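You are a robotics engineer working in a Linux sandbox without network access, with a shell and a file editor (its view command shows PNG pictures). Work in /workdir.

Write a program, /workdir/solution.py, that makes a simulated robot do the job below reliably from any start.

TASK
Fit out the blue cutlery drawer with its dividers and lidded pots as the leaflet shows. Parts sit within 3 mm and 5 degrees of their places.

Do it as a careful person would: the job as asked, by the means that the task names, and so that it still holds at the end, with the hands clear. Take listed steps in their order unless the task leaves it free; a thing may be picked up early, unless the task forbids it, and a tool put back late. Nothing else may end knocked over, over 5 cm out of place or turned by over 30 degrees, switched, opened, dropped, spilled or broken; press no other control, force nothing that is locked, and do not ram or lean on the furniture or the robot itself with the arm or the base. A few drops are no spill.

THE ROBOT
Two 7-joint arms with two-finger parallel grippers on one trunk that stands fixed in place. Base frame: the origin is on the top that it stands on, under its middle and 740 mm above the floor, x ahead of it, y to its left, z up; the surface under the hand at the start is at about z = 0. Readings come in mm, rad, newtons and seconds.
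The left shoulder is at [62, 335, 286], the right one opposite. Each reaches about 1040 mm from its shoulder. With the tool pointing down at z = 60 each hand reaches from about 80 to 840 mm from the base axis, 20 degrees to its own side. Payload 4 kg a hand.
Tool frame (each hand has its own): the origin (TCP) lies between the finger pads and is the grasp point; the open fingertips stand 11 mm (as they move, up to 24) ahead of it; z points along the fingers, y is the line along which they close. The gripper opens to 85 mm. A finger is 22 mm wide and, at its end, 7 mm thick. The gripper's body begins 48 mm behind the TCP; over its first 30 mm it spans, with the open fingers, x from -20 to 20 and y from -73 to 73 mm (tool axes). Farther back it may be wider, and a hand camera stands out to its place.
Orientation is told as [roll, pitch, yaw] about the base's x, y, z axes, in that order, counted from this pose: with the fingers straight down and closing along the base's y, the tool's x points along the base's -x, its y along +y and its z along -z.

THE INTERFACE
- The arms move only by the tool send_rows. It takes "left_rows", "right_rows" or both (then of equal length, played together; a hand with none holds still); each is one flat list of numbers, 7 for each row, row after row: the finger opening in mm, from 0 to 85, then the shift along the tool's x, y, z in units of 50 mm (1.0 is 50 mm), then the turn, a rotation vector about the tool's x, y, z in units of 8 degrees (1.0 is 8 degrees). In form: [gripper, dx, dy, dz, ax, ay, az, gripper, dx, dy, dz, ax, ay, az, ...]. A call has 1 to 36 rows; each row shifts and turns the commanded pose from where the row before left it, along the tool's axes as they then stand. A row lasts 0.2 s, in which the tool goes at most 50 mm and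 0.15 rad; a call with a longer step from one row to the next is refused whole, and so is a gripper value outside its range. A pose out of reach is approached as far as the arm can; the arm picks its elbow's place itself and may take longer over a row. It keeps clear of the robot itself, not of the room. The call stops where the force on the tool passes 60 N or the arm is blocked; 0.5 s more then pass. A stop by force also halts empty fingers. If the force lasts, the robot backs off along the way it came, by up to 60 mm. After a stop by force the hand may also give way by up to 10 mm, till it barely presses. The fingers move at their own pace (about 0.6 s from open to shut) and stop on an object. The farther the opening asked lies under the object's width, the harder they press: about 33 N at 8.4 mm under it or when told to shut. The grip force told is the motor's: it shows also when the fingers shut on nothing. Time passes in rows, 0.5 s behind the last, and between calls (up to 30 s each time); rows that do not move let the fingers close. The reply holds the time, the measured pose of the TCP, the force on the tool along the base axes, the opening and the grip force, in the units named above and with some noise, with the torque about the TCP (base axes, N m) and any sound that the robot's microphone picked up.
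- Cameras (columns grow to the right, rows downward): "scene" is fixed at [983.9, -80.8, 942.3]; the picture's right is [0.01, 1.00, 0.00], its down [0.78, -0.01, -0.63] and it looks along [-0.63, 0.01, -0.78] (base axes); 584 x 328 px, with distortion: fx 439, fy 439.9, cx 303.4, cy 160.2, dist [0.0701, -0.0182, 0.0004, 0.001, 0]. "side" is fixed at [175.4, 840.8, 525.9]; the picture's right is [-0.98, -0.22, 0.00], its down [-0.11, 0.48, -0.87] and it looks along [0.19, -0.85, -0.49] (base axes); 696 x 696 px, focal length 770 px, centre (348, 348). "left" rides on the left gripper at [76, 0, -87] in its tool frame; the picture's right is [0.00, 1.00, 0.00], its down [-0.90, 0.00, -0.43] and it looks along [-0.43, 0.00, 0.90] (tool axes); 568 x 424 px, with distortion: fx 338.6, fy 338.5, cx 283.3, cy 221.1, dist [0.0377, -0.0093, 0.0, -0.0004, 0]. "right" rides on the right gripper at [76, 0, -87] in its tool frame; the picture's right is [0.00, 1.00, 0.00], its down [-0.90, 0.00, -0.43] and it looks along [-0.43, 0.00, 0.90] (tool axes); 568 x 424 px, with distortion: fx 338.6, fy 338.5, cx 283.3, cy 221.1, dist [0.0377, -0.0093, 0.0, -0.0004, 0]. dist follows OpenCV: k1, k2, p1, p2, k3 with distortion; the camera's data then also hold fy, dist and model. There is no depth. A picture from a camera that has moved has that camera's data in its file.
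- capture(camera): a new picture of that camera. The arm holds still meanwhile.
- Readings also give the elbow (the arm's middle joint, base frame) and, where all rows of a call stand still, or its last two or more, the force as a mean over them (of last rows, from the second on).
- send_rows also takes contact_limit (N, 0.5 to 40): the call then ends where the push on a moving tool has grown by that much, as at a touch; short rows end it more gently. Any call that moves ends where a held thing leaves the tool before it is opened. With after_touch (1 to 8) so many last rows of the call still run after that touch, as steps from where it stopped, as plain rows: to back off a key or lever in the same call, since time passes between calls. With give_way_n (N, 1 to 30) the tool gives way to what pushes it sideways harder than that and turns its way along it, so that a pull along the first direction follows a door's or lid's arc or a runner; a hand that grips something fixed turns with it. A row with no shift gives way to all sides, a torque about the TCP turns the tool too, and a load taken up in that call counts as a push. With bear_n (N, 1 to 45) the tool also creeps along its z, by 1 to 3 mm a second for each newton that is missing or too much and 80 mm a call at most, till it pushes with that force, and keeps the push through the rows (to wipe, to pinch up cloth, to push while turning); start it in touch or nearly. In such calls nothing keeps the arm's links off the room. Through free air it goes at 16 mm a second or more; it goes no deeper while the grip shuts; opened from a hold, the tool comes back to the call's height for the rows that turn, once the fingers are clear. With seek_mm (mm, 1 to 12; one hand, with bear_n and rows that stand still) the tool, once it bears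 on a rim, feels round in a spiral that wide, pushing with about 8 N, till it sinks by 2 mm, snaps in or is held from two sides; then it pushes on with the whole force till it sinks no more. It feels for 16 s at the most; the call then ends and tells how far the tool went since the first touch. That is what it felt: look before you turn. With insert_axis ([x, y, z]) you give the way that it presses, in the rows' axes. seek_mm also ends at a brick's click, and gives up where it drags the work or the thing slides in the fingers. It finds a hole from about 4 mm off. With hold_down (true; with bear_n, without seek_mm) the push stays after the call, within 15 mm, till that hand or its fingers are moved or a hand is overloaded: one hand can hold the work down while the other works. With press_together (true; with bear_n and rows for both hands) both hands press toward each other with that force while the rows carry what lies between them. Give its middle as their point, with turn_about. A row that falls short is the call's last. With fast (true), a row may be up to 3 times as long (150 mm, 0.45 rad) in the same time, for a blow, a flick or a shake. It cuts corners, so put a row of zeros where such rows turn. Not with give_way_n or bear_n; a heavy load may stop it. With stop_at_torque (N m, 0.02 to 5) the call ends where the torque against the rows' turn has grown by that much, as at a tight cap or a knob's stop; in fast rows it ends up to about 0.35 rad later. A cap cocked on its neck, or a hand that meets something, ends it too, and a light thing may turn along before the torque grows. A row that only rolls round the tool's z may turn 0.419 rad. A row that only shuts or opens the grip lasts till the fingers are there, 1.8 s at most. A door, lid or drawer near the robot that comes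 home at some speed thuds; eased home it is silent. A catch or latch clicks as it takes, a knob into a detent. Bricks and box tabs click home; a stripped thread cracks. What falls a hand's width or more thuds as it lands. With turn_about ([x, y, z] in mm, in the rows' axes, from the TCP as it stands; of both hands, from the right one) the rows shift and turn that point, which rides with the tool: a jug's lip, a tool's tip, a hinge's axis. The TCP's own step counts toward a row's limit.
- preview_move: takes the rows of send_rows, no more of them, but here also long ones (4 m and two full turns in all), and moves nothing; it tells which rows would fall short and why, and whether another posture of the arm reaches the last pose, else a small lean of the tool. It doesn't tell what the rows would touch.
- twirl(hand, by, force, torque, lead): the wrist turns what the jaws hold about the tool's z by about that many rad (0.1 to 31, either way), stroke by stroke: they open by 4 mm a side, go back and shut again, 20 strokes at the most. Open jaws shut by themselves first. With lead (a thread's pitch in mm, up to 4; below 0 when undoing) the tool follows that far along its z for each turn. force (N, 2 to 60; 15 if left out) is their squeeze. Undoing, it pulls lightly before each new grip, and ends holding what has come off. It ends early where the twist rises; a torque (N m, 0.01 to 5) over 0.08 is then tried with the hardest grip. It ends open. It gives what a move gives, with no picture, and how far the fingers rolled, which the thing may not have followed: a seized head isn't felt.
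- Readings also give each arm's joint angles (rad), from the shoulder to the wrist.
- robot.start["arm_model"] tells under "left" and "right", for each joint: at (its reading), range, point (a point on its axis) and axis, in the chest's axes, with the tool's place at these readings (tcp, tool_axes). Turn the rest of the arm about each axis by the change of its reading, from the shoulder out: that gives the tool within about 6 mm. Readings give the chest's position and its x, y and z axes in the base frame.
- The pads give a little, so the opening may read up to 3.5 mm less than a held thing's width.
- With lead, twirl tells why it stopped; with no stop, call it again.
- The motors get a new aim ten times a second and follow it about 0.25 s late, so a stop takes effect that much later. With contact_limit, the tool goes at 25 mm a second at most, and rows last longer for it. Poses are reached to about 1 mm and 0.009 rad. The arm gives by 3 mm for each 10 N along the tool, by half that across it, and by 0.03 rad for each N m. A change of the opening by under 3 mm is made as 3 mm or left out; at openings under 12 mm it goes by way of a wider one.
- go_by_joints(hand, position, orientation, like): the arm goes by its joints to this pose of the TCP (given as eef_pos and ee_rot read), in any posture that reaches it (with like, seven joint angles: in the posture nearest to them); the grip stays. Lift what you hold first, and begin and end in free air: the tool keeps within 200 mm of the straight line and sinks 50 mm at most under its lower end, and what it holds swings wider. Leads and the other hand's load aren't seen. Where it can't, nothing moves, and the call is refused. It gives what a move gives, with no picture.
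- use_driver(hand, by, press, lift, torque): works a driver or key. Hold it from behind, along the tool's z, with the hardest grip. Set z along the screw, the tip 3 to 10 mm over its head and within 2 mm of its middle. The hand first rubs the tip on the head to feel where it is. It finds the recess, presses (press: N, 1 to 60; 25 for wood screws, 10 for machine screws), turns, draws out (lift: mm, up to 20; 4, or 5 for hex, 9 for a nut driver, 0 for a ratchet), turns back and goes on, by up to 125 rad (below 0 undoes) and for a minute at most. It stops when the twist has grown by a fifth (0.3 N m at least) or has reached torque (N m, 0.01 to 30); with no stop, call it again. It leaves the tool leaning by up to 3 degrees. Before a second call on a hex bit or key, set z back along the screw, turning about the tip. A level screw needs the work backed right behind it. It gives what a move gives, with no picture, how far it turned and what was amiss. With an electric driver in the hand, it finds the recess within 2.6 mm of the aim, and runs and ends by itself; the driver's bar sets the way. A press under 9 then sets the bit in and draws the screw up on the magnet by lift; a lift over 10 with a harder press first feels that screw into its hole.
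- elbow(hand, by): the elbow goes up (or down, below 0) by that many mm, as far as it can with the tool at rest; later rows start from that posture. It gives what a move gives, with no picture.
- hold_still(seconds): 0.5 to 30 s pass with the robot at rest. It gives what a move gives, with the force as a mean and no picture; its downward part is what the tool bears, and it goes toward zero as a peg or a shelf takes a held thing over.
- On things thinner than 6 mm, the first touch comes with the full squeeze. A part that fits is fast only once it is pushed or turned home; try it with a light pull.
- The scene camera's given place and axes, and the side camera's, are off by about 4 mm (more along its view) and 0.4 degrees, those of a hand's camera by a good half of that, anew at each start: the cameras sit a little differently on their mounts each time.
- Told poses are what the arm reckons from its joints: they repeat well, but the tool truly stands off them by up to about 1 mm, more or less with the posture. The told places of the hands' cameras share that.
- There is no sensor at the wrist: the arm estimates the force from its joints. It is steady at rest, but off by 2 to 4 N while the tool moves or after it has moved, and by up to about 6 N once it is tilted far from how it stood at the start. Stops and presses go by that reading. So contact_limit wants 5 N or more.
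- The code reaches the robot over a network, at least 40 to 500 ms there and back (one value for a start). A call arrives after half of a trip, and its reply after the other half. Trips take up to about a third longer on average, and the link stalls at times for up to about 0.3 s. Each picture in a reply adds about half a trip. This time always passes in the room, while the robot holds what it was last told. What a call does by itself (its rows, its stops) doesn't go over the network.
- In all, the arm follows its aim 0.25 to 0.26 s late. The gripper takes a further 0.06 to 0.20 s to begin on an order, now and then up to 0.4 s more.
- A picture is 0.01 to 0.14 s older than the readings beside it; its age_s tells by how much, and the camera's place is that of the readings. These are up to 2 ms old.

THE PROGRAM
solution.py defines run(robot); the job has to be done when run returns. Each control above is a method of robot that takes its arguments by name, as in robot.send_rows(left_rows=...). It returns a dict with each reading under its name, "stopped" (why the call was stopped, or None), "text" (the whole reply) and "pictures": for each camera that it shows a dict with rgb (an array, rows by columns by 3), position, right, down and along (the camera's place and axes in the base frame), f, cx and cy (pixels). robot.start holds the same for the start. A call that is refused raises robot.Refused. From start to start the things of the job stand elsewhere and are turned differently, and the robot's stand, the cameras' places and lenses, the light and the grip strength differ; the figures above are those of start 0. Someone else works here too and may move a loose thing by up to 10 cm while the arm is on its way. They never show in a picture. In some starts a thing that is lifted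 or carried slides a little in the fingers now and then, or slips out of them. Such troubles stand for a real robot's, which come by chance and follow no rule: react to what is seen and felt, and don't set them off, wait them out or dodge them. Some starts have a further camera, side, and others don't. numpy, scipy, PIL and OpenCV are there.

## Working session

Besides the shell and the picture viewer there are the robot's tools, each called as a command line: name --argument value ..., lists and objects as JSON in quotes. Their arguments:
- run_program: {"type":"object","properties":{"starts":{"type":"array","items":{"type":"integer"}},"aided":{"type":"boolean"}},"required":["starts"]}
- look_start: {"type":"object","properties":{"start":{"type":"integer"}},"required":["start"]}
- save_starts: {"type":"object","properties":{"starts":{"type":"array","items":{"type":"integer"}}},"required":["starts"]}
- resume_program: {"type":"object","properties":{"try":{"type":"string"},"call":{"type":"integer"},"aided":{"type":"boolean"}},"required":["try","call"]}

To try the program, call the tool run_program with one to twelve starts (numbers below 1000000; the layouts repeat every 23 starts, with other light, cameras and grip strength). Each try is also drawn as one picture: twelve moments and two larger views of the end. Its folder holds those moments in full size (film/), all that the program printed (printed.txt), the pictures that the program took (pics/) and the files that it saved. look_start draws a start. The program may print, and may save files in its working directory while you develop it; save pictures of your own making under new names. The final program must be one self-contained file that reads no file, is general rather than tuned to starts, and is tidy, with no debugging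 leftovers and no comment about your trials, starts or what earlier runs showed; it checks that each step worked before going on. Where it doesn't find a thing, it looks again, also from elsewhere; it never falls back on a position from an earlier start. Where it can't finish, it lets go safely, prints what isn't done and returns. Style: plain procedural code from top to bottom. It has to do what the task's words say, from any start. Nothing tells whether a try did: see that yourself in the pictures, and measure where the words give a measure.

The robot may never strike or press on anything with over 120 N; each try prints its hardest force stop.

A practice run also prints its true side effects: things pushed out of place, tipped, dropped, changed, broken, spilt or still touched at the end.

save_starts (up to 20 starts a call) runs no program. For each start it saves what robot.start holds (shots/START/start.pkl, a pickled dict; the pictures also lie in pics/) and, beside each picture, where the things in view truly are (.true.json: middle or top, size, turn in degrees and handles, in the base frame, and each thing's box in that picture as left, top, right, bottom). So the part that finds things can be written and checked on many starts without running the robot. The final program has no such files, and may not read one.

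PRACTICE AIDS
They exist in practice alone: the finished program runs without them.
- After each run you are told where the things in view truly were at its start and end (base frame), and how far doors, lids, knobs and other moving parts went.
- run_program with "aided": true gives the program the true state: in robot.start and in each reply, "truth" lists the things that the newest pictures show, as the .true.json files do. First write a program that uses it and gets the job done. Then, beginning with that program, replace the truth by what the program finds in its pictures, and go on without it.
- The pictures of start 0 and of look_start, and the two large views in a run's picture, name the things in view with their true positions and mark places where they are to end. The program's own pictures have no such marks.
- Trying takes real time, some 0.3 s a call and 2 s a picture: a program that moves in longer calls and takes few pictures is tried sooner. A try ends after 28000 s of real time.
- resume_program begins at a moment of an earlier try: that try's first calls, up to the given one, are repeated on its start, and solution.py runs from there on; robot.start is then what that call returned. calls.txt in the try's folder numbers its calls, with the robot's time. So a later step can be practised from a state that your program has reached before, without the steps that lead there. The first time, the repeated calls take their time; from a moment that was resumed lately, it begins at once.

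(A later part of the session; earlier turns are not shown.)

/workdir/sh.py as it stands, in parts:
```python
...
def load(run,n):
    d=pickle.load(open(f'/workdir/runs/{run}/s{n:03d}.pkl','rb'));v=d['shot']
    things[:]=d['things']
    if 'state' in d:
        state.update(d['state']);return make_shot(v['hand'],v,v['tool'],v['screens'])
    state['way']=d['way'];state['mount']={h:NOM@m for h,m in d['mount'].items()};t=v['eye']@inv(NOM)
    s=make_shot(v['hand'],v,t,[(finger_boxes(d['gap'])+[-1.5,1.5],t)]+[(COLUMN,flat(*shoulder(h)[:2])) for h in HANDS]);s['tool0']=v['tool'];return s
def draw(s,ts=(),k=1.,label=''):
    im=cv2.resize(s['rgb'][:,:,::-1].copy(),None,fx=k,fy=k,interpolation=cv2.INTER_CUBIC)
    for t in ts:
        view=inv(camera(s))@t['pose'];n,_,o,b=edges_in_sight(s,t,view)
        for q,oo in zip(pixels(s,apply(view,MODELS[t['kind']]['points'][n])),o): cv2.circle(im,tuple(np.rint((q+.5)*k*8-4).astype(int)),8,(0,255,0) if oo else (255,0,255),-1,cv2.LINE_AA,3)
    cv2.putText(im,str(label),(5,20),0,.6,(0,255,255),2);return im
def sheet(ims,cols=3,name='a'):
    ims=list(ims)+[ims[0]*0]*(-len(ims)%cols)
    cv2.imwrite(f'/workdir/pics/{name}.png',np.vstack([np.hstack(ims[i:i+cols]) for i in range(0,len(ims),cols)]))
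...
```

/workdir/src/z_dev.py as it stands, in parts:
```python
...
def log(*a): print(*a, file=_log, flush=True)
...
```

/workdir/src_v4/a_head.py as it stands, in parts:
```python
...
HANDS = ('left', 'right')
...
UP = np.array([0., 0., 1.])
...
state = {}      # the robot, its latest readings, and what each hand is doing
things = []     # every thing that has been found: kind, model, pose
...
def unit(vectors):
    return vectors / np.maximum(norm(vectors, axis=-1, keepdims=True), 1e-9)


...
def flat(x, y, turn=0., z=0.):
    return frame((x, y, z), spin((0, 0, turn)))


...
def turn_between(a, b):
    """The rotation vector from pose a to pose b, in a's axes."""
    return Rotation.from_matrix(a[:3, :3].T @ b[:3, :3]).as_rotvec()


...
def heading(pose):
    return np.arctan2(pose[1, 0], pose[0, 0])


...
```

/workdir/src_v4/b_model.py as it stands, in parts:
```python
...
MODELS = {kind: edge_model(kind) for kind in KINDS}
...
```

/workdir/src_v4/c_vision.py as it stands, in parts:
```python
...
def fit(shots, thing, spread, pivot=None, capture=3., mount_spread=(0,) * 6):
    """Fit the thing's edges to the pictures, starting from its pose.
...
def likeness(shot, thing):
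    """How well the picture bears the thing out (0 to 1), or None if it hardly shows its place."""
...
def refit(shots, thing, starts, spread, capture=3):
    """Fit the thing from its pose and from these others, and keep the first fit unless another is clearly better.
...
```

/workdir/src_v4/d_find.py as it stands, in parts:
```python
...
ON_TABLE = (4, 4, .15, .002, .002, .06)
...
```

```bash
cd /workdir; grep -h -B2 -A3 seek_mm runs/02[23]_*/log.txt | grep -vE "## (aim|held)" | sed -E "s/stopped in row ([0-9]+).*/row \1/; s/\{'bear_n': 15, 'seek_mm': 3\}/SEEK/" | cut -c1-330
```

```text
342 658.9 r send 27 {'contact_limit': 10} [338.5, -29.1, 93.9] [0.0, 0.005, -3.133] F [-0.5, -1.1, -1.6] 8.7 STOP row 6
  ## down [-0.44 0.33 41.59 | -0.0 -4.2 0.4]
343 670.5 r send 2 SEEK [334.5, -36.2, 78.3] [0.0, 0.012, 3.084] F [0.3, 0.5, 8.2] 9.2  right joints allow a turn about the tool's z of: [3.316, -5.061] / the right tool went since the first touch: [-4.7, -7.1, -0.9]
  ## sought [-4.15 -6.76 26.00 | -0.4 -11.2 -65.8]
344 672.1 r send 1  [334.6, -36.2, 78.4] [0.0, 0.01, 3.086] F [-0.3, 0.3, -0.4] 29.9  
345 673.9 r send 5  [333.5, -36.9, 184.4] [0.003, 0.0, 3.086] F [0.8, -0.7, -1.2] 29.9  
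--
433 864.0 l send 12 {'contact_limit': 5} [340.5, -30.5, 96.3] [-0.002, 0.012, -3.116] F [1.2, 1.8, 0.4] 8.7 STOP row 11
  ## down [1.43 -0.00 49.14 | 2.0 -8.1 1.4]
434 868.5 l send 2 SEEK [342.2, -30.7, 79.8] [-0.005, 0.077, -3.121] F [0.3, 1.0, 3.1] 8.7 STOP row 2
  ## sought [5.67 -0.12 32.75 | 5.1 -73.1 -3.4]
!!!! TROUBLE the long divider does not go in call 434
435 870.6 l send 6  [341.9, -30.5, 220.4] [-0.005, 0.077, -3.119] F [-1.0, 0.0, -0.1] 8.7  
--
144 253.3 l send 12 {'contact_limit': 5} [340.2, -119.6, 95.2] [-0.002, 0.005, -3.142] F [0.0, 2.2, -3.1] 8.9 STOP row 12
  ## down [0.43 0.02 47.38 | 2.0 0.6 -1.9]
145 265.7 l send 2 SEEK [338.1, -118.8, 47.9] [0.002, 0.028, -3.142] F [-0.7, -0.4, -0.5] 8.9 STOP row 2
  ## sought [-0.75 0.66 0.11 | -2.0 -22.4 -2.0]
146 266.9 l send 1  [338.1, -118.8, 47.8] [0.002, 0.028, -3.142] F [-0.4, -0.6, -0.4] 30.5  
147 268.6 l send 5  [338.3, -118.4, 158.0] [0.003, 0.028, -3.142] F [-1.3, -1.7, -2.0] 30.0  
--
141 243.3 l send 12 {'contact_limit': 5} [340.0, -119.9, 95.3] [0.002, -0.004, -3.14] F [1.5, 0.2, -1.5] 8.8 STOP row 12
  ## down [-0.21 -0.07 47.58 | -2.0 0.5 -0.2]
142 263.3 l send 2 SEEK [339.5, -118.5, 47.7] [0.002, 0.009, 3.12] F [2.3, -5.6, 6.4] 9.1  left joints allow a turn about the tool's z of: [4.887, -2.793] / the left tool went since the first touch: [-1.2, 1.3, -0.8]
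  ## sought [-0.20 1.33 -0.02 | -2.1 -12.5 -23.4]
143 265.0 l send 1  [339.4, -118.9, 47.7] [0.002, 0.009, 3.119] F [0.8, -0.7, 0.9] 29.9  
144 266.6 l send 5  [338.2, -114.5, 153.0] [-0.009, 0.005, 3.119] F [0.7, -0.5, -1.0] 29.9  
--
258 423.9 r send 24 {'contact_limit': 10} [385.8, 53.6, 93.1] [0.007, -0.004, -1.566] F [1.7, 0.6, 2.2] 8.8 STOP row 5
  ## down [0.40 0.41 41.37 | 7.0 -2.4 5.8]
259 434.3 r send 2 SEEK [384.6, 50.9, 52.0] [0.002, -0.011, -1.585] F [-0.5, -1.0, 3.7] 8.8 STOP row 2
  ## sought [3.40 -1.03 0.27 | 1.9 -9.4 -13.2]
260 435.5 r send 1  [384.7, 50.9, 51.9] [0.002, -0.011, -1.585] F [0.3, -1.2, 1.8] 29.6  
261 437.1 r send 5  [384.7, 50.7, 162.5] [0.002, -0.011, -1.585] F [0.2, -0.7, 0.4] 29.9  
--
292 475.1 l send 25 {'contact_limit': 10} [333.9, 39.6, 92.2] [0.002, 0.265, 1.571] F [-0.5, -1.9, 0.3] 8.8 STOP row 6
  ## down [0.21 0.01 38.39 | 1.9 5.0 1.4]
293 486.5 l send 2 SEEK [333.9, 39.5, 54.4] [0.002, 0.271, 1.579] F [-0.8, -1.8, 1.9] 8.8 STOP row 2
  ## sought [-0.16 -0.03 0.62 | 1.9 11.0 9.4]
294 487.8 l send 1  [333.9, 39.5, 54.3] [0.002, 0.271, 1.581] F [-0.7, -2.1, 1.0] 30.0  
295 489.6 l send 5  [333.7, 39.4, 164.3] [0.002, 0.271, 1.579] F [-0.6, -2.2, -0.6] 30.0  
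--
105 229.4 l send 12 {'contact_limit': 5} [270.4, -48.8, 93.8] [0.001, -0.003, 1.571] F [-0.3, -0.2, 2.5] 9.0 STOP row 12
  ## down [0.11 -0.15 46.54 | -1.0 1.6 -0.4]
106 249.5 l send 2 SEEK [270.2, -50.6, 47.3] [-0.002, 0.007, 1.59] F [4.6, 0.0, 7.6] 9.3  left joints allow a turn about the tool's z of: [3.665, -4.538] / the left tool went since the first touch: [-0.5, -1.9, -0.9]
  ## sought [2.30 -0.23 0.04 | 2.1 -8.4 18.6]
107 251.2 l send 1  [270.1, -50.5, 47.1] [-0.002, 0.007, 1.59] F [0.6, 0.0, 2.4] 30.4  
108 253.2 l send 5  [266.9, -49.6, 153.6] [0.005, 0.0, 1.592] F [0.3, 2.1, 2.3] 30.4  
--
365 660.8 r send 30 {'contact_limit': 10} [339.1, 20.8, 100.4] [0.0, -0.003, -0.007] F [0.5, 0.3, -0.2] 8.8 STOP row 4
  ## down [0.19 -0.55 43.92 | -0.0 -1.7 -2.4]
366 675.8 r send 2 SEEK [340.3, 19.8, 85.2] [0.013, -0.003, -0.007] F [-0.3, 1.3, 2.1] 9.2 STOP row 2
  ## sought [1.40 -0.92 28.73 | 13.0 -1.7 -2.4]
367 677.0 r send 1  [340.2, 19.7, 85.1] [0.013, -0.003, -0.009] F [-1.1, 1.2, 1.0] 29.9  
368 678.6 r send 5  [340.5, 19.8, 195.5] [0.013, -0.003, -0.009] F [-0.9, 1.5, -1.1] 29.9  
--
512 947.3 l send 27 {'contact_limit': 10} [338.8, 20.9, 96.4] [-0.005, -0.005, 3.138] F [-0.3, 0.8, 0.8] 8.8 STOP row 3
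  ## down [-0.35 -0.05 44.69 | 5.0 3.4 -3.0]
513 951.0 l send 2 SEEK [336.8, 20.7, 82.4] [-0.011, -0.057, 3.141] F [-1.9, 0.5, 0.9] 8.8 STOP row 2
  ## sought [-4.62 0.01 30.75 | 11.0 55.4 -0.3]
!!!! TROUBLE the long divider does not go in call 513
514 952.8 l send 6  [336.5, 21.1, 220.1] [-0.011, -0.057, 3.141] F [0.7, 0.3, -1.4] 8.8  
--
583 1083.8 l send 27 {'contact_limit': 10} [338.4, 19.9, 92.5] [0.0, -0.014, -3.135] F [-3.6, -2.3, 0.4] 9.2 STOP row 6
  ## down [-1.72 -1.32 40.16 | -0.1 12.5 7.6]
584 1094.4 l send 2 SEEK [339.8, 18.0, 63.2] [-0.014, -0.008, 3.14] F [0.1, 0.1, -0.4] 8.8 STOP row 2
  ## sought [-0.05 -2.59 10.86 | 14.0 6.5 -0.6]
585 1095.6 l send 1  [339.8, 18.0, 63.1] [-0.014, -0.008, 3.14] F [-0.3, 0.0, -0.6] 29.9  
586 1097.2 l send 5  [339.6, 18.3, 173.6] [-0.012, -0.008, 3.14] F [0.1, -0.3, -1.5] 29.9  
--
270 452.9 l send 25 {'contact_limit': 10} [339.9, 67.8, 54.3] [0.0, 0.0, -3.14] F [0.4, 1.0, 2.2] 8.8 STOP row 23
  ## down [-0.05 -0.41 6.46 | -0.0 -0.2 -1.7]
271 470.1 l send 2 SEEK [341.4, 68.9, 53.1] [0.007, 0.005, -3.136] F [0.0, 1.4, 9.1] 9.2  left joints allow a turn about the tool's z of: [4.887, -3.491] / the left tool went since the first touch: [1.5, 1.1, -1.1]
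  ## sought [1.65 0.41 5.27 | -7.0 -5.2 2.3]
272 471.7 l send 1  [341.0, 68.9, 53.1] [0.005, 0.005, -3.138] F [-1.3, 0.4, 2.4] 29.9  
273 473.2 l send 5  [340.4, 70.5, 159.9] [0.007, 0.007, -3.136] F [-0.7, 1.1, 2.0] 29.9  
--
270 506.8 l send 12 {'contact_limit': 5} [386.1, 58.0, 96.7] [0.0, 0.262, 1.574] F [0.2, -0.9, 1.0] 8.8  
271 508.8 l send 24 {'contact_limit': 10} [386.3, 57.8, 93.1] [-0.002, 0.267, 1.573] F [0.1, -1.5, 1.1] 8.8 STOP row 6
272 529.6 l send 2 SEEK [385.9, 55.9, 52.6] [-0.002, 0.265, 1.566] F [-3.6, 2.7, 10.0] 9.2  left joints allow a turn about the tool's z of: [3.142, -5.236] / the left tool went since the first touch: [0.2, -2.2, -0.6]
  ## down [0.37 -2.11 -0.32 | -1.9 3.0 -7.0]
273 531.5 l send 1  [385.9, 55.9, 52.5] [0.0, 0.265, 1.566] F [-0.9, -0.4, 0.5] 29.6  
274 533.4 l send 5  [386.8, 53.9, 160.2] [-0.002, 0.267, 1.565] F [-0.3, -0.5, 0.5] 29.6  
--
146 247.9 l send 12 {'contact_limit': 5} [290.8, -69.5, 92.0] [0.003, -0.009, -3.141] F [0.4, -0.5, 0.4] 8.8  
147 251.9 l send 25 {'contact_limit': 10} [291.1, -69.7, 65.1] [0.004, -0.004, -3.142] F [0.5, -2.0, -1.4] 8.8 STOP row 17
148 263.3 l send 2 SEEK [289.4, -69.2, 46.5] [0.005, 0.017, 3.142] F [-0.9, -1.6, 2.9] 8.8 STOP row 2
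  ## down [-0.53 0.27 -0.45 | -5.0 -15.4 -2.0]
149 264.3 l send 1  [289.4, -69.1, 46.4] [0.005, 0.017, 3.142] F [0.3, -1.7, 1.9] 30.0  
150 266.0 l send 5  [289.1, -68.6, 156.9] [0.007, 0.019, 3.141] F [-1.2, -2.2, -0.3] 30.0  
--
261 397.8 r send 12 {'contact_limit': 5} [384.5, 103.2, 96.4] [0.0, -0.002, -1.569] F [0.6, 0.3, 0.3] 8.8  
262 399.6 r send 25 {'contact_limit': 10} [384.6, 103.5, 92.7] [0.0, 0.0, -1.569] F [0.0, 0.0, 1.0] 8.8 STOP row 6
263 407.4 r send 2 SEEK [384.9, 103.3, 51.9] [-0.005, -0.009, -1.559] F [-0.1, -1.1, 1.0] 8.8 STOP row 2
  ## down [0.20 -0.35 0.04 | 5.0 8.4 12.0]
264 408.6 r send 1  [384.9, 103.4, 51.8] [-0.005, -0.009, -1.559] F [-0.4, -0.9, 0.7] 30.1  
265 410.1 r send 5  [385.5, 103.6, 162.1] [-0.005, -0.009, -1.559] F [-0.6, 0.6, 0.3] 30.1  
--
301 457.0 l send 12 {'contact_limit': 5} [384.9, 35.9, 95.6] [0.0, 0.091, 1.572] F [-0.4, 0.4, 1.3] 8.8  
302 459.0 l send 24 {'contact_limit': 10} [385.0, 35.5, 90.0] [-0.002, 0.093, 1.572] F [0.5, 1.4, 1.9] 8.8 STOP row 7
303 476.7 l send 2 SEEK [385.0, 36.5, 88.8] [0.014, 0.113, 1.576] F [-1.0, 0.8, 11.6] 8.8  left joints allow a turn about the tool's z of: [3.316, -4.887] / the left tool went since the first touch: [0.0, 1.1, -1.2]
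!!!! TROUBLE the short divider does not go in call 303
304 478.5 l send 6  [383.6, 37.8, 213.6] [0.018, 0.106, 1.595] F [1.2, 0.5, -1.3] 8.8  
305 481.6 l go_b 0  [269.8, -298.3, 219.6] [0.007, 0.096, 1.572] F [1.1, 1.8, -0.4] 8.8  
--
188 307.1 l send 12 {'contact_limit': 5} [340.2, -49.9, 91.3] [0.002, 0.003, -3.142] F [-1.2, -1.7, 1.4] 8.7  
189 312.9 l send 25 {'contact_limit': 10} [340.0, -49.9, 50.3] [0.002, -0.005, 3.142] F [-1.1, -0.9, 0.0] 8.7 STOP row 25
190 330.1 l send 2 SEEK [340.0, -49.6, 49.7] [0.01, 0.021, -3.135] F [4.8, -3.1, 6.9] 9.2  left joints allow a turn about the tool's z of: [4.887, -3.142] / the left tool went since the first touch: [-0.3, 0.7, -0.7]
  ## down [0.94 -0.11 2.68 | -9.9 -16.4 3.1]
191 331.7 l send 1  [340.0, -49.6, 49.6] [0.01, 0.021, -3.137] F [-0.9, -0.1, -0.9] 30.0  
192 333.5 l send 5  [336.6, -46.8, 154.6] [-0.001, 0.009, 3.138] F [-2.5, -1.7, 0.4] 30.0  
--
275 461.0 r send 12 {'contact_limit': 5} [386.4, 52.6, 95.7] [0.0, 0.005, -1.562] F [1.2, -2.6, -0.5] 8.7  
276 466.2 r send 24 {'contact_limit': 10} [387.0, 52.7, 56.0] [0.0, 0.007, -1.562] F [0.1, -2.3, 1.2] 8.7 STOP row 23
277 483.5 r send 2 SEEK [387.1, 52.4, 55.5] [-0.007, -0.019, -1.592] F [-7.1, -6.8, 7.2] 9.2  right joints allow a turn about the tool's z of: [4.538, -3.142] / the right tool went since the first touch: [0.3, -0.3, -0.6]
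  ## down [0.15 -1.32 3.65 | -7.2 -21.5 -25.8]
278 484.9 r send 1  [387.1, 52.1, 55.5] [-0.007, -0.019, -1.592] F [0.2, -4.6, -1.3] 30.0  
279 486.5 r send 5  [390.4, 52.5, 161.9] [-0.007, -0.018, -1.592] F [4.0, -2.3, -1.3] 30.0  
--
180 295.1 l send 12 {'contact_limit': 5} [339.4, -49.7, 92.5] [0.005, -0.007, -3.142] F [-1.0, -2.1, 0.8] 8.8  
181 300.9 l send 25 {'contact_limit': 10} [339.5, -50.1, 50.5] [0.004, -0.005, -3.14] F [0.0, 1.2, 2.6] 8.8 STOP row 25
182 318.1 l send 2 SEEK [338.8, -49.7, 49.9] [0.002, 0.0, 3.119] F [-0.6, -1.7, 7.8] 9.2  left joints allow a turn about the tool's z of: [4.887, -3.142] / the left tool went since the first touch: [-0.9, 0.4, -0.6]
  ## down [-0.80 0.17 2.13 | -2.0 -2.5 -22.9]
183 319.7 l send 1  [338.7, -49.7, 49.8] [0.002, 0.0, 3.119] F [-2.8, -0.1, 1.5] 30.0  
184 321.3 l send 5  [336.9, -48.0, 156.1] [0.002, 0.0, 3.103] F [-0.6, -0.5, -0.3] 30.0  
--
503 838.3 l send 12 {'contact_limit': 5} [237.9, -157.9, 111.3] [0.003, -0.283, 1.964] F [-2.8, -0.4, 0.1] 14.8 STOP row 11
504 845.6 l send 2 SEEK [237.1, -155.2, 105.1] [-0.002, -0.285, 1.955] F [0.0, -1.5, 1.1] 14.8 STOP row 2
  ## down [-0.19 2.51 -1.33 | -0.0 5.1 -8.7]
505 846.8 l send 1  [237.1, -155.2, 105.1] [-0.002, -0.285, 1.955] F [0.1, -1.6, 0.7] 40.4  
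506 848.6 l send 5  [236.7, -155.4, 214.5] [-0.002, -0.285, 1.955] F [-0.2, -0.6, 0.0] 40.4  
--
146 284.7 l send 12 {'contact_limit': 5} [289.7, -69.5, 91.9] [0.0, -0.002, -3.14] F [1.7, 2.0, 0.8] 8.7  
147 289.1 l send 25 {'contact_limit': 10} [289.9, -69.5, 66.1] [-0.002, -0.004, -3.14] F [0.2, 1.0, 0.7] 8.7 STOP row 17
148 308.0 l send 2 SEEK [288.5, -68.9, 46.4] [0.014, 0.019, 3.131] F [1.9, -0.1, 2.8] 9.3 STOP row 2
  ## down [-0.59 0.29 -0.95 | -14.1 -18.4 -11.9]
149 309.4 l send 1  [288.5, -68.8, 46.3] [0.014, 0.019, 3.123] F [1.8, 0.2, 2.2] 30.1  
150 311.2 l send 5  [288.6, -68.1, 156.9] [0.014, 0.019, 3.124] F [0.3, -0.4, -0.1] 30.1  
--
593 1128.7 r send 12 {'contact_limit': 5} [197.1, -99.8, 111.2] [0.004, -0.555, -2.747] F [-0.8, 0.2, 0.5] 14.9 STOP row 10
594 1146.1 r send 2 SEEK [196.7, -99.9, 108.6] [0.031, -0.555, -2.735] F [-4.4, 1.1, 5.2] 14.9  right joints allow a turn about the tool's z of: [3.84, -4.887] / the right tool went since the first touch: [-0.4, -0.1, -2.7]
  ## down [0.42 -0.63 2.81 | 10.4 -24.2 26.1]
595 1147.9 r send 1  [196.7, -99.9, 108.7] [0.033, -0.555, -2.737] F [-1.3, 0.9, -1.6] 39.7  
596 1149.9 r send 5  [197.6, -100.0, 216.3] [0.033, -0.543, -2.751] F [-0.3, 0.4, -0.9] 39.7  
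--
146 255.3 l send 12 {'contact_limit': 5} [339.2, -119.4, 90.8] [0.002, 0.002, -3.136] F [1.2, -0.9, 0.7] 8.8  
147 259.2 l send 24 {'contact_limit': 10} [339.7, -119.2, 67.2] [0.002, -0.003, -3.138] F [0.7, 0.8, 0.0] 8.8 STOP row 16
148 277.5 l send 2 SEEK [339.3, -118.6, 47.0] [0.0, 0.002, -3.133] F [2.9, -4.5, 7.3] 9.2  left joints allow a turn about the tool's z of: [4.887, -2.793] / the left tool went since the first touch: [-0.5, 0.9, -0.5]
  ## down [-0.08 1.02 -0.04 | 0.0 -1.0 8.3]
149 279.1 l send 1  [339.2, -118.6, 46.9] [0.0, 0.002, -3.135] F [0.9, -1.0, 1.3] 30.0  
150 280.8 l send 5  [337.0, -115.2, 152.5] [-0.007, -0.004, -3.108] F [0.8, 0.4, -1.9] 30.0  
--
257 446.3 r send 12 {'contact_limit': 5} [384.4, 54.6, 95.4] [0.002, -0.007, -1.574] F [3.2, -1.6, 1.4] 8.8  
258 448.2 r send 25 {'contact_limit': 10} [384.7, 54.3, 91.8] [0.0, -0.009, -1.571] F [0.5, -1.1, -0.2] 8.8 STOP row 6
259 455.9 r send 2 SEEK [385.0, 53.9, 51.6] [-0.015, -0.002, -1.574] F [0.1, -1.8, 1.4] 8.8 STOP row 2
  ## down [0.67 -0.64 0.87 | -15.0 -1.4 -2.1]
260 457.0 r send 1  [384.9, 53.9, 51.5] [-0.015, -0.002, -1.574] F [-0.1, -1.5, 1.1] 29.6  
261 458.6 r send 5  [385.5, 53.6, 162.3] [-0.014, 0.0, -1.574] F [-0.2, 1.2, 0.5] 29.6  
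--
217 347.2 l send 12 {'contact_limit': 5} [340.9, 18.2, 91.7] [0.0, 0.0, -3.141] F [0.4, 1.5, -0.6] 8.8  
218 352.6 l send 25 {'contact_limit': 10} [340.3, 17.9, 52.4] [0.0, -0.002, -3.14] F [-0.5, 0.4, 2.2] 8.8 STOP row 24
219 364.3 l send 2 SEEK [341.9, 17.0, 51.9] [-0.014, 0.002, 3.14] F [-1.8, 1.2, -0.1] 8.8 STOP row 2
  ## down [1.45 -0.15 4.86 | 14.0 -1.5 -6.3]
220 365.3 l send 1  [342.0, 17.0, 51.9] [-0.014, 0.002, 3.14] F [-0.5, 0.6, -0.8] 30.1  
221 366.9 l send 5  [341.2, 16.9, 162.1] [-0.012, 0.001, 3.14] F [1.1, 2.3, 0.1] 30.1  
--
450 719.5 l send 12 {'contact_limit': 5} [238.0, -159.2, 113.5] [-0.003, -0.278, 1.97] F [0.9, 1.5, 1.7] 14.7 STOP row 11
451 726.6 l send 2 SEEK [236.4, -157.3, 106.4] [0.003, -0.288, 1.963] F [-0.3, 0.9, 0.2] 14.7 STOP row 2
  ## down [-1.57 2.34 -2.54 | 7.1 6.1 -1.2]
452 727.8 l send 1  [236.3, -157.3, 106.4] [0.003, -0.288, 1.963] F [-0.2, 0.5, -0.4] 39.5  
453 729.4 l send 5  [236.5, -157.5, 216.1] [0.003, -0.288, 1.963] F [-0.6, -0.7, 0.8] 39.5  
```

```bash
cd /workdir; cat > t44.py <<'EOF'
from sh import *
import re
R={}
for f in sorted(glob.glob('runs/%s*/log.txt'%sys.argv[1])):
    run=f.split('/')[1]
    for blk in open(f).read().split('==== take ')[1:]:
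        kind=blk.split(' [')[0]
        if kind not in('pot','lid') or '## final' not in blk: continue
        ns=[int(n) for n in re.findall(r'(\d+) look \w+\n  ## confirm',blk)]
        if len(ns)<2: continue
        P=[]
        for n in ns[:2]:
            s=load(run,n);th=state['part'];z0=th['pose'][2,3]
            if n==ns[1]:
                th['pose']=P[0];refit([s],th,(),(1.5,1.5,.15,.002,.002,.01));P.append(th['pose'])
                th['pose']=P[0];refit([s],th,(),(3,3,3,.002,.002,.01));P.append(th['pose'])
            else:
                refit([s],th,(),ON_TABLE);P.append(th['pose']);k=th['pose'];refit([s],th,(),(3,3,3,.002,.002,.01));Q=th['pose'];th['pose']=k
        A=s['tool'][:3,:3];x=unit(A[:,0]*[1,1,0]);F=np.array([x,A[:,1],UP])
        R.setdefault((kind,s['hand'],A[2,2]<-.99),[]).append([*F@(P[1]-P[0])[:3,3],*F@(P[2]-P[0])[:3,3],*F@(Q-P[0])[:3,3],P[0][2,3]])
print('close-far (z fixed) | close-far (z free) | far free-far | z')
for k,v in R.items(): v=np.array(v);print(k,len(v),'\n  ',v.mean(0),'\n  ',v.std(0))
EOF
python t44.py 023; cat shots/5/pics/*right*.true.json | head -c 600
```

```text
close-far (z fixed) | close-far (z free) | far free-far | z
('pot', 'right', True) 20 
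   [-0.74  0.2  -0.65 -0.87  0.21 -1.18 -0.37  0.11 -1.53 -0.55] 
   [0.28 0.23 0.24 0.27 0.23 0.31 0.16 0.08 0.4  0.3 ]
('lid', 'right', True) 19 
   [-0.91 -0.15 -0.4  -1.89 -0.14 -1.81 -1.69  0.12 -3.67 -0.24] 
   [0.36 0.53 0.09 0.9  0.58 0.86 0.64 0.4  1.3  0.21]
('lid', 'right', False) 3 
   [-0.61 -0.36 -0.04 -0.69 -0.39 -0.11 -2.48 -0.25 -3.51 -0.33] 
   [0.15 0.44 0.23 0.45 0.43 0.49 2.23 0.3  2.97 0.03]
('pot', 'left', False) 2 
   [ 0.04  0.07 -0.67 -0.06  0.05 -1.51 -0.12  0.   -1.01 -0.4 ] 
   [0.44 0.02 0.26 0.44 0.02 0.22 0.03 0.   0.16 0.08]
('lid', 'left', False) 2 
   [-0.85  0.19 -0.21 -1.29  0.32 -0.61 -2.82  0.39 -4.35 -0.58] 
   [0.34 0.07 0.03 0.51 0.14 0.18 2.04 0.26 2.76 0.14]
('pot', 'right', False) 2 
   [-1.19 -0.02 -0.52 -1.29 -0.   -0.69 -0.4   0.07 -0.98 -0.54] 
   [0.3  0.27 0.05 0.34 0.25 0.07 0.14 0.03 0.34 0.01]
{"time_s": 0.0, "things": [{"name": "cross divider", "centre": [360.0, 395.0, 23.0], "size": [274.0, 9.0, 45.0], "yaw": 0.0, "tilt": 0, "foot_top_z": [0.0, 45.0]}, {"name": "long divider", "centre": [360.0, 350.0, 23.0], "size": [276.0, 9.0, 45.0], "yaw": -180.0, "tilt": 0, "foot_top_z": [0.0, 45.0]}, {"name": "long divider", "centre": [360.0, 305.0, 23.0], "size": [276.0, 9.0, 45.0], "yaw": -180.0, "tilt": 0, "foot_top_z": [0.0, 45.0]}, {"name": "long divider", "centre": [360.0, 260.0, 23.0], "size": [276.0, 9.0, 45.0], "yaw": -180.0, "tilt": 0, "foot_top_z": [0.0, 45.0]}, {"name": "short div
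```

```bash
cd /workdir; cat > t45.py <<'EOF'
from sh import *
import re
run='023_start112';ims=[]
for blk in open(f'runs/{run}/log.txt').read().split('==== take ')[1:]:
    kind=blk.split(' [')[0]
    if kind not in('pot','lid') or len(ims)>=2 and kind=='pot' or len(ims)>=4: continue
    n=int(re.findall(r'(\d+) look \w+\n  ## confirm',blk)[1])
    s=load(run,n);th=state['part'];refit([s],th,(),(1.5,1.5,.15,.002,.002,.01))
    if len(ims) in(0,2):
        ims+=[draw(s,(),3)[3*120:3*400,3*150:3*420],draw(s,[th],3)[3*120:3*400,3*150:3*420]]
sheet(ims,2)
EOF
python t45.py
```

```text
(no output)
```

View /workdir/pics/a.png

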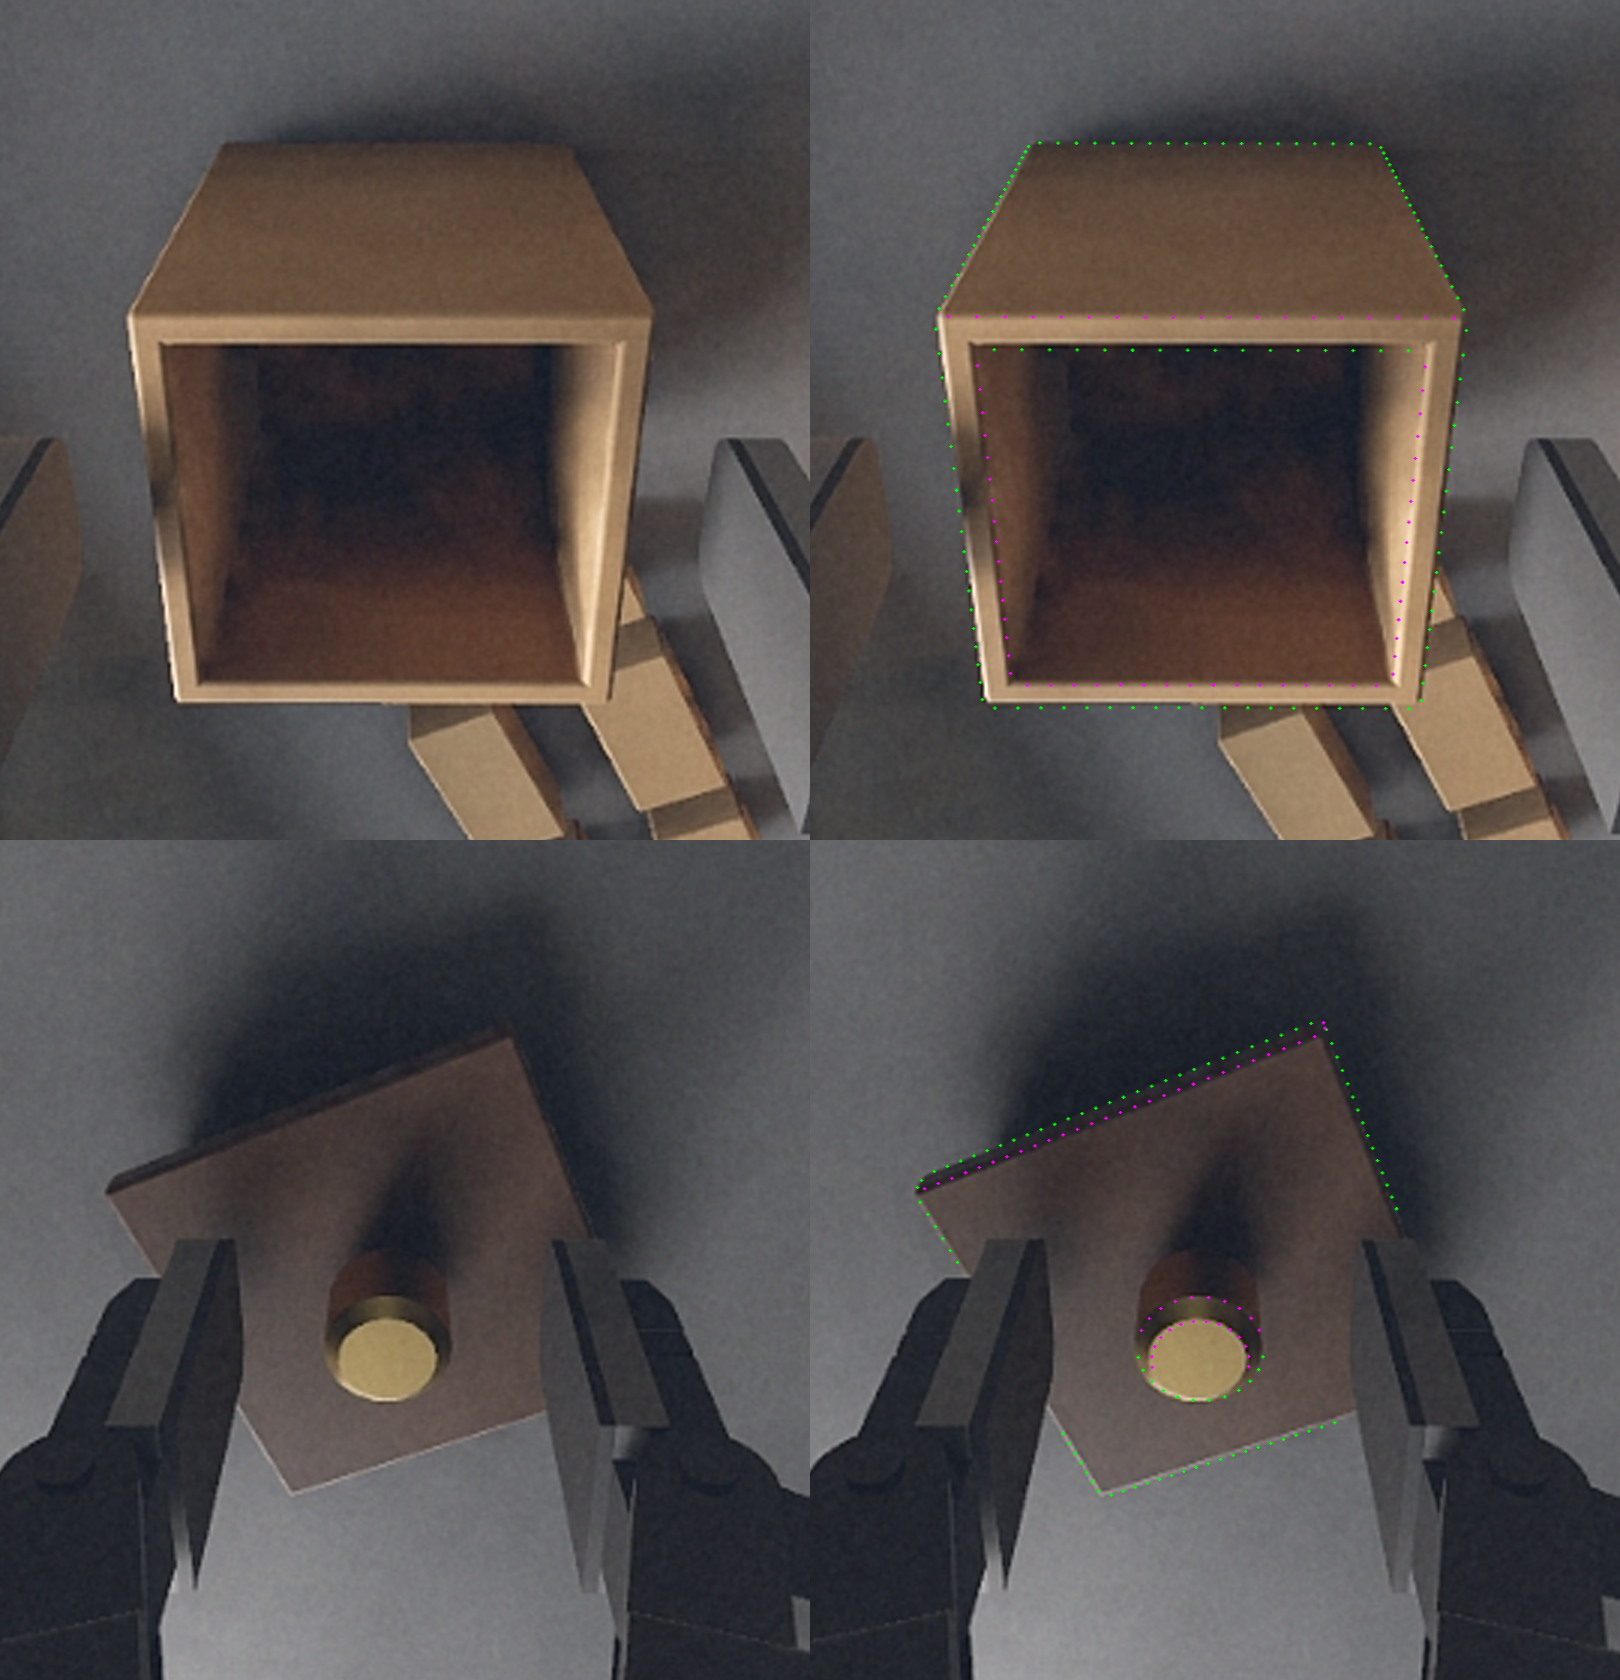

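```bash
cd /workdir; cat > t44.py <<'EOF'
from sh import *
import re
from multiprocessing import Pool
base={k:MODELS[k]['points'].copy() for k in MODELS}
cases=[]
for f in sorted(glob.glob('runs/%s*/log.txt'%sys.argv[1])):
    run=f.split('/')[1]
    for blk in open(f).read().split('==== take ')[1:]:
        kind=blk.split(' [')[0]
        if kind not in('pot','lid') or '## final' not in blk: continue
        ns=[int(n) for n in re.findall(r'(\d+) look \w+\n  ## confirm',blk)]
        if len(ns)>=2: cases.append((run,kind,ns))
def one(c):
    run,kind,ns=c;out=[]
    for b in eval(sys.argv[2]):
        m=MODELS[kind];m['points']=base[kind]-b*m['normals'].sum(1)*(base[kind][:,2:]<(20 if kind=='lid' else 99))
        P=[];L=[]
        for n in ns[:2]:
            s=load(run,n);th=state['part']
            if n==ns[1]:
                th['pose']=P[0];L.append(refit([s],th,(),(1.5,1.5,.15,.002,.002,.01)));P.append(th['pose'])
                th['pose']=P[0];refit([s],th,(),(3,3,3,.002,.002,.01));P.append(th['pose'])
            else:
                th['pose']=flat(*th['pose'][:2,3],heading(th['pose']))
                L.append(refit([s],th,(),ON_TABLE));P.append(th['pose']);k=th['pose'];refit([s],th,(),(3,3,3,.002,.002,.01));Q=th['pose'];th['pose']=k
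        A=s['tool'][:3,:3];x=unit(A[:,0]*[1,1,0]);F=np.array([x,A[:,1],UP])
        if not out: P0=P[0]
        out.append([*F@(P[1]-P[0])[:3,3],*F@(P[2]-P[0])[:3,3],*F@(Q-P[0])[:3,3],P[0][2,3],*L,(F@(P[0]-P0)[:3,3])[0]])
    return out
cv2.setNumThreads(1)
res=Pool(4).map(one,cases)
print('close-far (z fixed) | close-far (z free) | far free-far | z | likeness | far shift')
for kind in('pot','lid'):
    v=np.array([r for r,c in zip(res,cases) if c[1]==kind])
    for i,b in enumerate(eval(sys.argv[2])): print(kind,b,v[:,i].mean(0),v[:,i].std(0)[:3])
EOF
nproc; time python t44.py 023 "(0,.2,.3,.4,.5)"
```

```text
2
close-far (z fixed) | close-far (z free) | far free-far | z | likeness | far shift
pot 0 [-0.73  0.22 -0.8  -0.88  0.25 -1.4  -0.39  0.13 -1.68 -0.26  0.91  0.74  0.  ] [0.39 0.25 0.27]
pot 0.2 [-0.45  0.11 -0.5  -0.54  0.11 -0.74 -0.12  0.02 -0.75 -0.27  0.97  0.87  0.16] [0.35 0.24 0.22]
pot 0.3 [-0.28  0.08 -0.31 -0.35  0.08 -0.48 -0.01  0.01 -0.38 -0.14  0.97  0.9   0.26] [0.35 0.23 0.21]
pot 0.4 [-0.11  0.08 -0.1  -0.14  0.07 -0.21  0.12  0.02  0.05  0.02  0.96  0.89  0.34] [0.35 0.25 0.18]
pot 0.5 [ 0.07  0.01  0.14  0.1   0.01  0.19  0.31 -0.03  0.7   0.11  0.91  0.89  0.39] [0.35 0.28 0.15]
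lid 0 [-0.88 -0.21 -0.37 -1.8  -0.18 -1.66 -1.82  0.03 -3.64 -0.12  0.81  0.84  0.  ] [0.37 0.51 0.17]
lid 0.2 [-0.43 -0.19 -0.12 -0.83 -0.23 -0.62 -1.13  0.   -2.16 -0.09  0.88  0.9  -0.22] [0.29 0.36 0.15]
lid 0.3 [-0.2  -0.19  0.06 -0.49 -0.17 -0.23 -0.87  0.01 -1.58 -0.04  0.9   0.9  -0.29] [0.31 0.34 0.13]
lid 0.4 [ 0.   -0.22  0.21 -0.19 -0.17  0.08 -0.49  0.01 -0.81  0.01  0.92  0.9  -0.38] [0.34 0.32 0.12]
lid 0.5 [ 0.09 -0.22  0.25  0.02 -0.17  0.36 -0.09  0.01 -0.02  0.03  0.92  0.85 -0.48] [0.41 0.32 0.17]
real	0m17.442s
user	0m33.166s
sys	0m0.651s
```

```bash
cd /workdir; cat > t46.py <<'EOF'
from sh import *
import re
from multiprocessing import Pool
base={k:MODELS[k]['points'].copy() for k in MODELS}
B=(0,.2,.3,.4,.5)
cases=[]
for f in sorted(glob.glob('runs/023*/log.txt')):
    run=f.split('/')[1]
    for blk in open(f).read().split('==== take ')[1:]:
        kind=blk.split(' [')[0]
        if kind in('pot','lid') or '## final' not in blk: continue
        ns=[int(n) for n in re.findall(r'(\d+) look \w+\n  ## confirm',blk)]
        if len(ns)>=2: cases.append((run,kind,ns))
def one(c):
    run,kind,ns=c;out=[]
    for b in B:
        m=MODELS[kind];m['points']=base[kind]-b*m['normals'].sum(1)
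        P=[];L=[]
        for n in ns[:2]:
            s=load(run,n);th=state['part']
            if n==ns[1]:
                th['pose']=P[0];L.append(refit([s],th,(),(1.5,1.5,.15,.002,.002,.01)));P.append(th['pose'])
            else:
                th['pose']=flat(*th['pose'][:2,3],heading(th['pose']))
                L.append(refit([s],th,(),ON_TABLE));P.append(th['pose']);k=th['pose'];refit([s],th,(),(3,3,3,.002,.002,.01));Q=th['pose'];th['pose']=k
        A=s['tool'][:3,:3];x=unit(A[:,0]*[1,1,0]);F=np.array([x,A[:,1],UP])
        if not out: P0=P[0]
        out.append([*F@(P[1]-P[0])[:3,3],*F@(Q-P[0])[:3,3],P[0][2,3],*L,(F@(P[0]-P0)[:3,3])[0]])
    return out
def cal(a):
    run,hand=a;T=open(f'runs/{run}/log.txt').read().split('==== take')[0];ns=[int(n) for n in re.findall(r'(\d+) look '+hand,T)]
    ns=ns[-9:-2] if hand=='left' else ns[:7];out=[]
    for b in B:
        m=MODELS['drawer'];convex=np.sign(-(m['faces'][:,0]*m['normals'][:,1]).sum(1))[:,None]
        m['points']=base['drawer']-b*m['normals'].sum(1)*(convex>0)
        shots=[load(run,n) for n in ns];d=things[0]
        d['pose'],c=fit(shots,d,(10,10,0,0,0,.03),capture=9,mount_spread=(3,3,5,.007,.007,.007));state['mount'][hand]=state['mount'][hand]@c
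        if not out: c0=c
        e=inv(c0)@c
        out.append([np.mean([likeness(s,d) or 0 for s in shots]),*e[:3,3],*1e3*turn_between(np.eye(4),e)])
    return out
cv2.setNumThreads(1)
res=Pool(2).map(one,cases)
print('close-far (z fixed) | far free-far | z | likeness | far shift')
for kind in('cross divider','long divider','short divider'):
    v=np.array([r for r,c in zip(res,cases) if c[1]==kind])
    for i,b in enumerate(B): print(kind,b,v[:,i].mean(0),v[:,i].std(0)[:3])
v=np.array(Pool(2).map(cal,[(r.split('/')[1],h) for r in glob.glob('runs/023*') for h in HANDS]))
for i,b in enumerate(B): print('drawer',b,v[:,i].mean(0))
EOF
time python t46.py
```

```text
close-far (z fixed) | far free-far | z | likeness | far shift
cross divider 0 [-0.49  0.21 -0.25 -0.44 -0.   -0.74 -0.08  0.98  0.8   0.  ] [0.37 0.19 0.06]
cross divider 0.2 [-0.17  0.17 -0.    3.04  0.02  4.08  0.03  0.95  0.91 -0.03] [0.33 0.18 0.07]
cross divider 0.3 [-0.06  0.13  0.16  3.91 -0.02  5.35  0.03  0.88  0.84 -0.15] [0.33 0.22 0.05]
cross divider 0.4 [-0.16  0.35  0.04  3.16 -0.08  4.36 -0.    0.77  0.67 -0.32] [0.55 0.31 0.11]
cross divider 0.5 [-0.17  0.39  0.08  5.23 -0.08  6.98 -0.03  0.66  0.67 -0.54] [0.77 0.43 0.05]
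long divider 0 [-0.05  0.29 -0.12  0.08  0.    0.41 -0.01  0.95  0.83  0.  ] [0.3  0.23 0.04]
long divider 0.2 [0.07 0.18 0.09 1.17 0.04 8.33 0.05 0.89 0.81 0.23] [0.29 0.28 0.09]
long divider 0.3 [ 0.17  0.16  0.21  1.82  0.04 11.9   0.04  0.8   0.75  0.27] [0.44 0.33 0.08]
long divider 0.4 [ 0.    0.17  0.08  2.08  0.03 14.48  0.02  0.69  0.6   0.23] [0.73 0.49 0.06]
long divider 0.5 [-0.3   0.08  0.03  2.57  0.01 17.4   0.01  0.61  0.55  0.05] [0.93 0.67 0.04]
short divider 0 [-0.32  0.02 -0.1  -0.44  0.01 -1.68 -0.01  0.96  0.87  0.  ] [0.65 0.17 0.05]
short divider 0.2 [ 0.39 -0.01  0.14  3.42 -0.03  6.54  0.02  0.98  0.88 -0.03] [0.64 0.19 0.09]
short divider 0.3 [ 0.44 -0.05  0.09  4.45 -0.08  8.8   0.03  0.92  0.76 -0.02] [0.69 0.25 0.08]
short divider 0.4 [ 0.46 -0.07  0.02  5.49 -0.12 11.14  0.03  0.79  0.62 -0.03] [1.02 0.44 0.06]
short divider 0.5 [ 0.92 -0.09  0.04  6.66 -0.08 13.63  0.03  0.65  0.56  0.  ] [1.93 0.47 0.06]
drawer 0 [ 0.88 -0.    0.   -0.    0.    0.    0.  ]
drawer 0.2 [ 0.88  0.09 -0.25  0.22 -0.51 -0.29  0.12]
drawer 0.3 [ 0.86  0.14 -0.36  0.31 -0.71 -0.41  0.2 ]
drawer 0.4 [ 0.84  0.16 -0.49  0.38 -0.97 -0.46  0.26]
drawer 0.5 [ 0.8   0.16 -0.6   0.41 -1.18 -0.46  0.35]
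real	0m36.430s
user	1m8.589s
sys	0m1.185s
```

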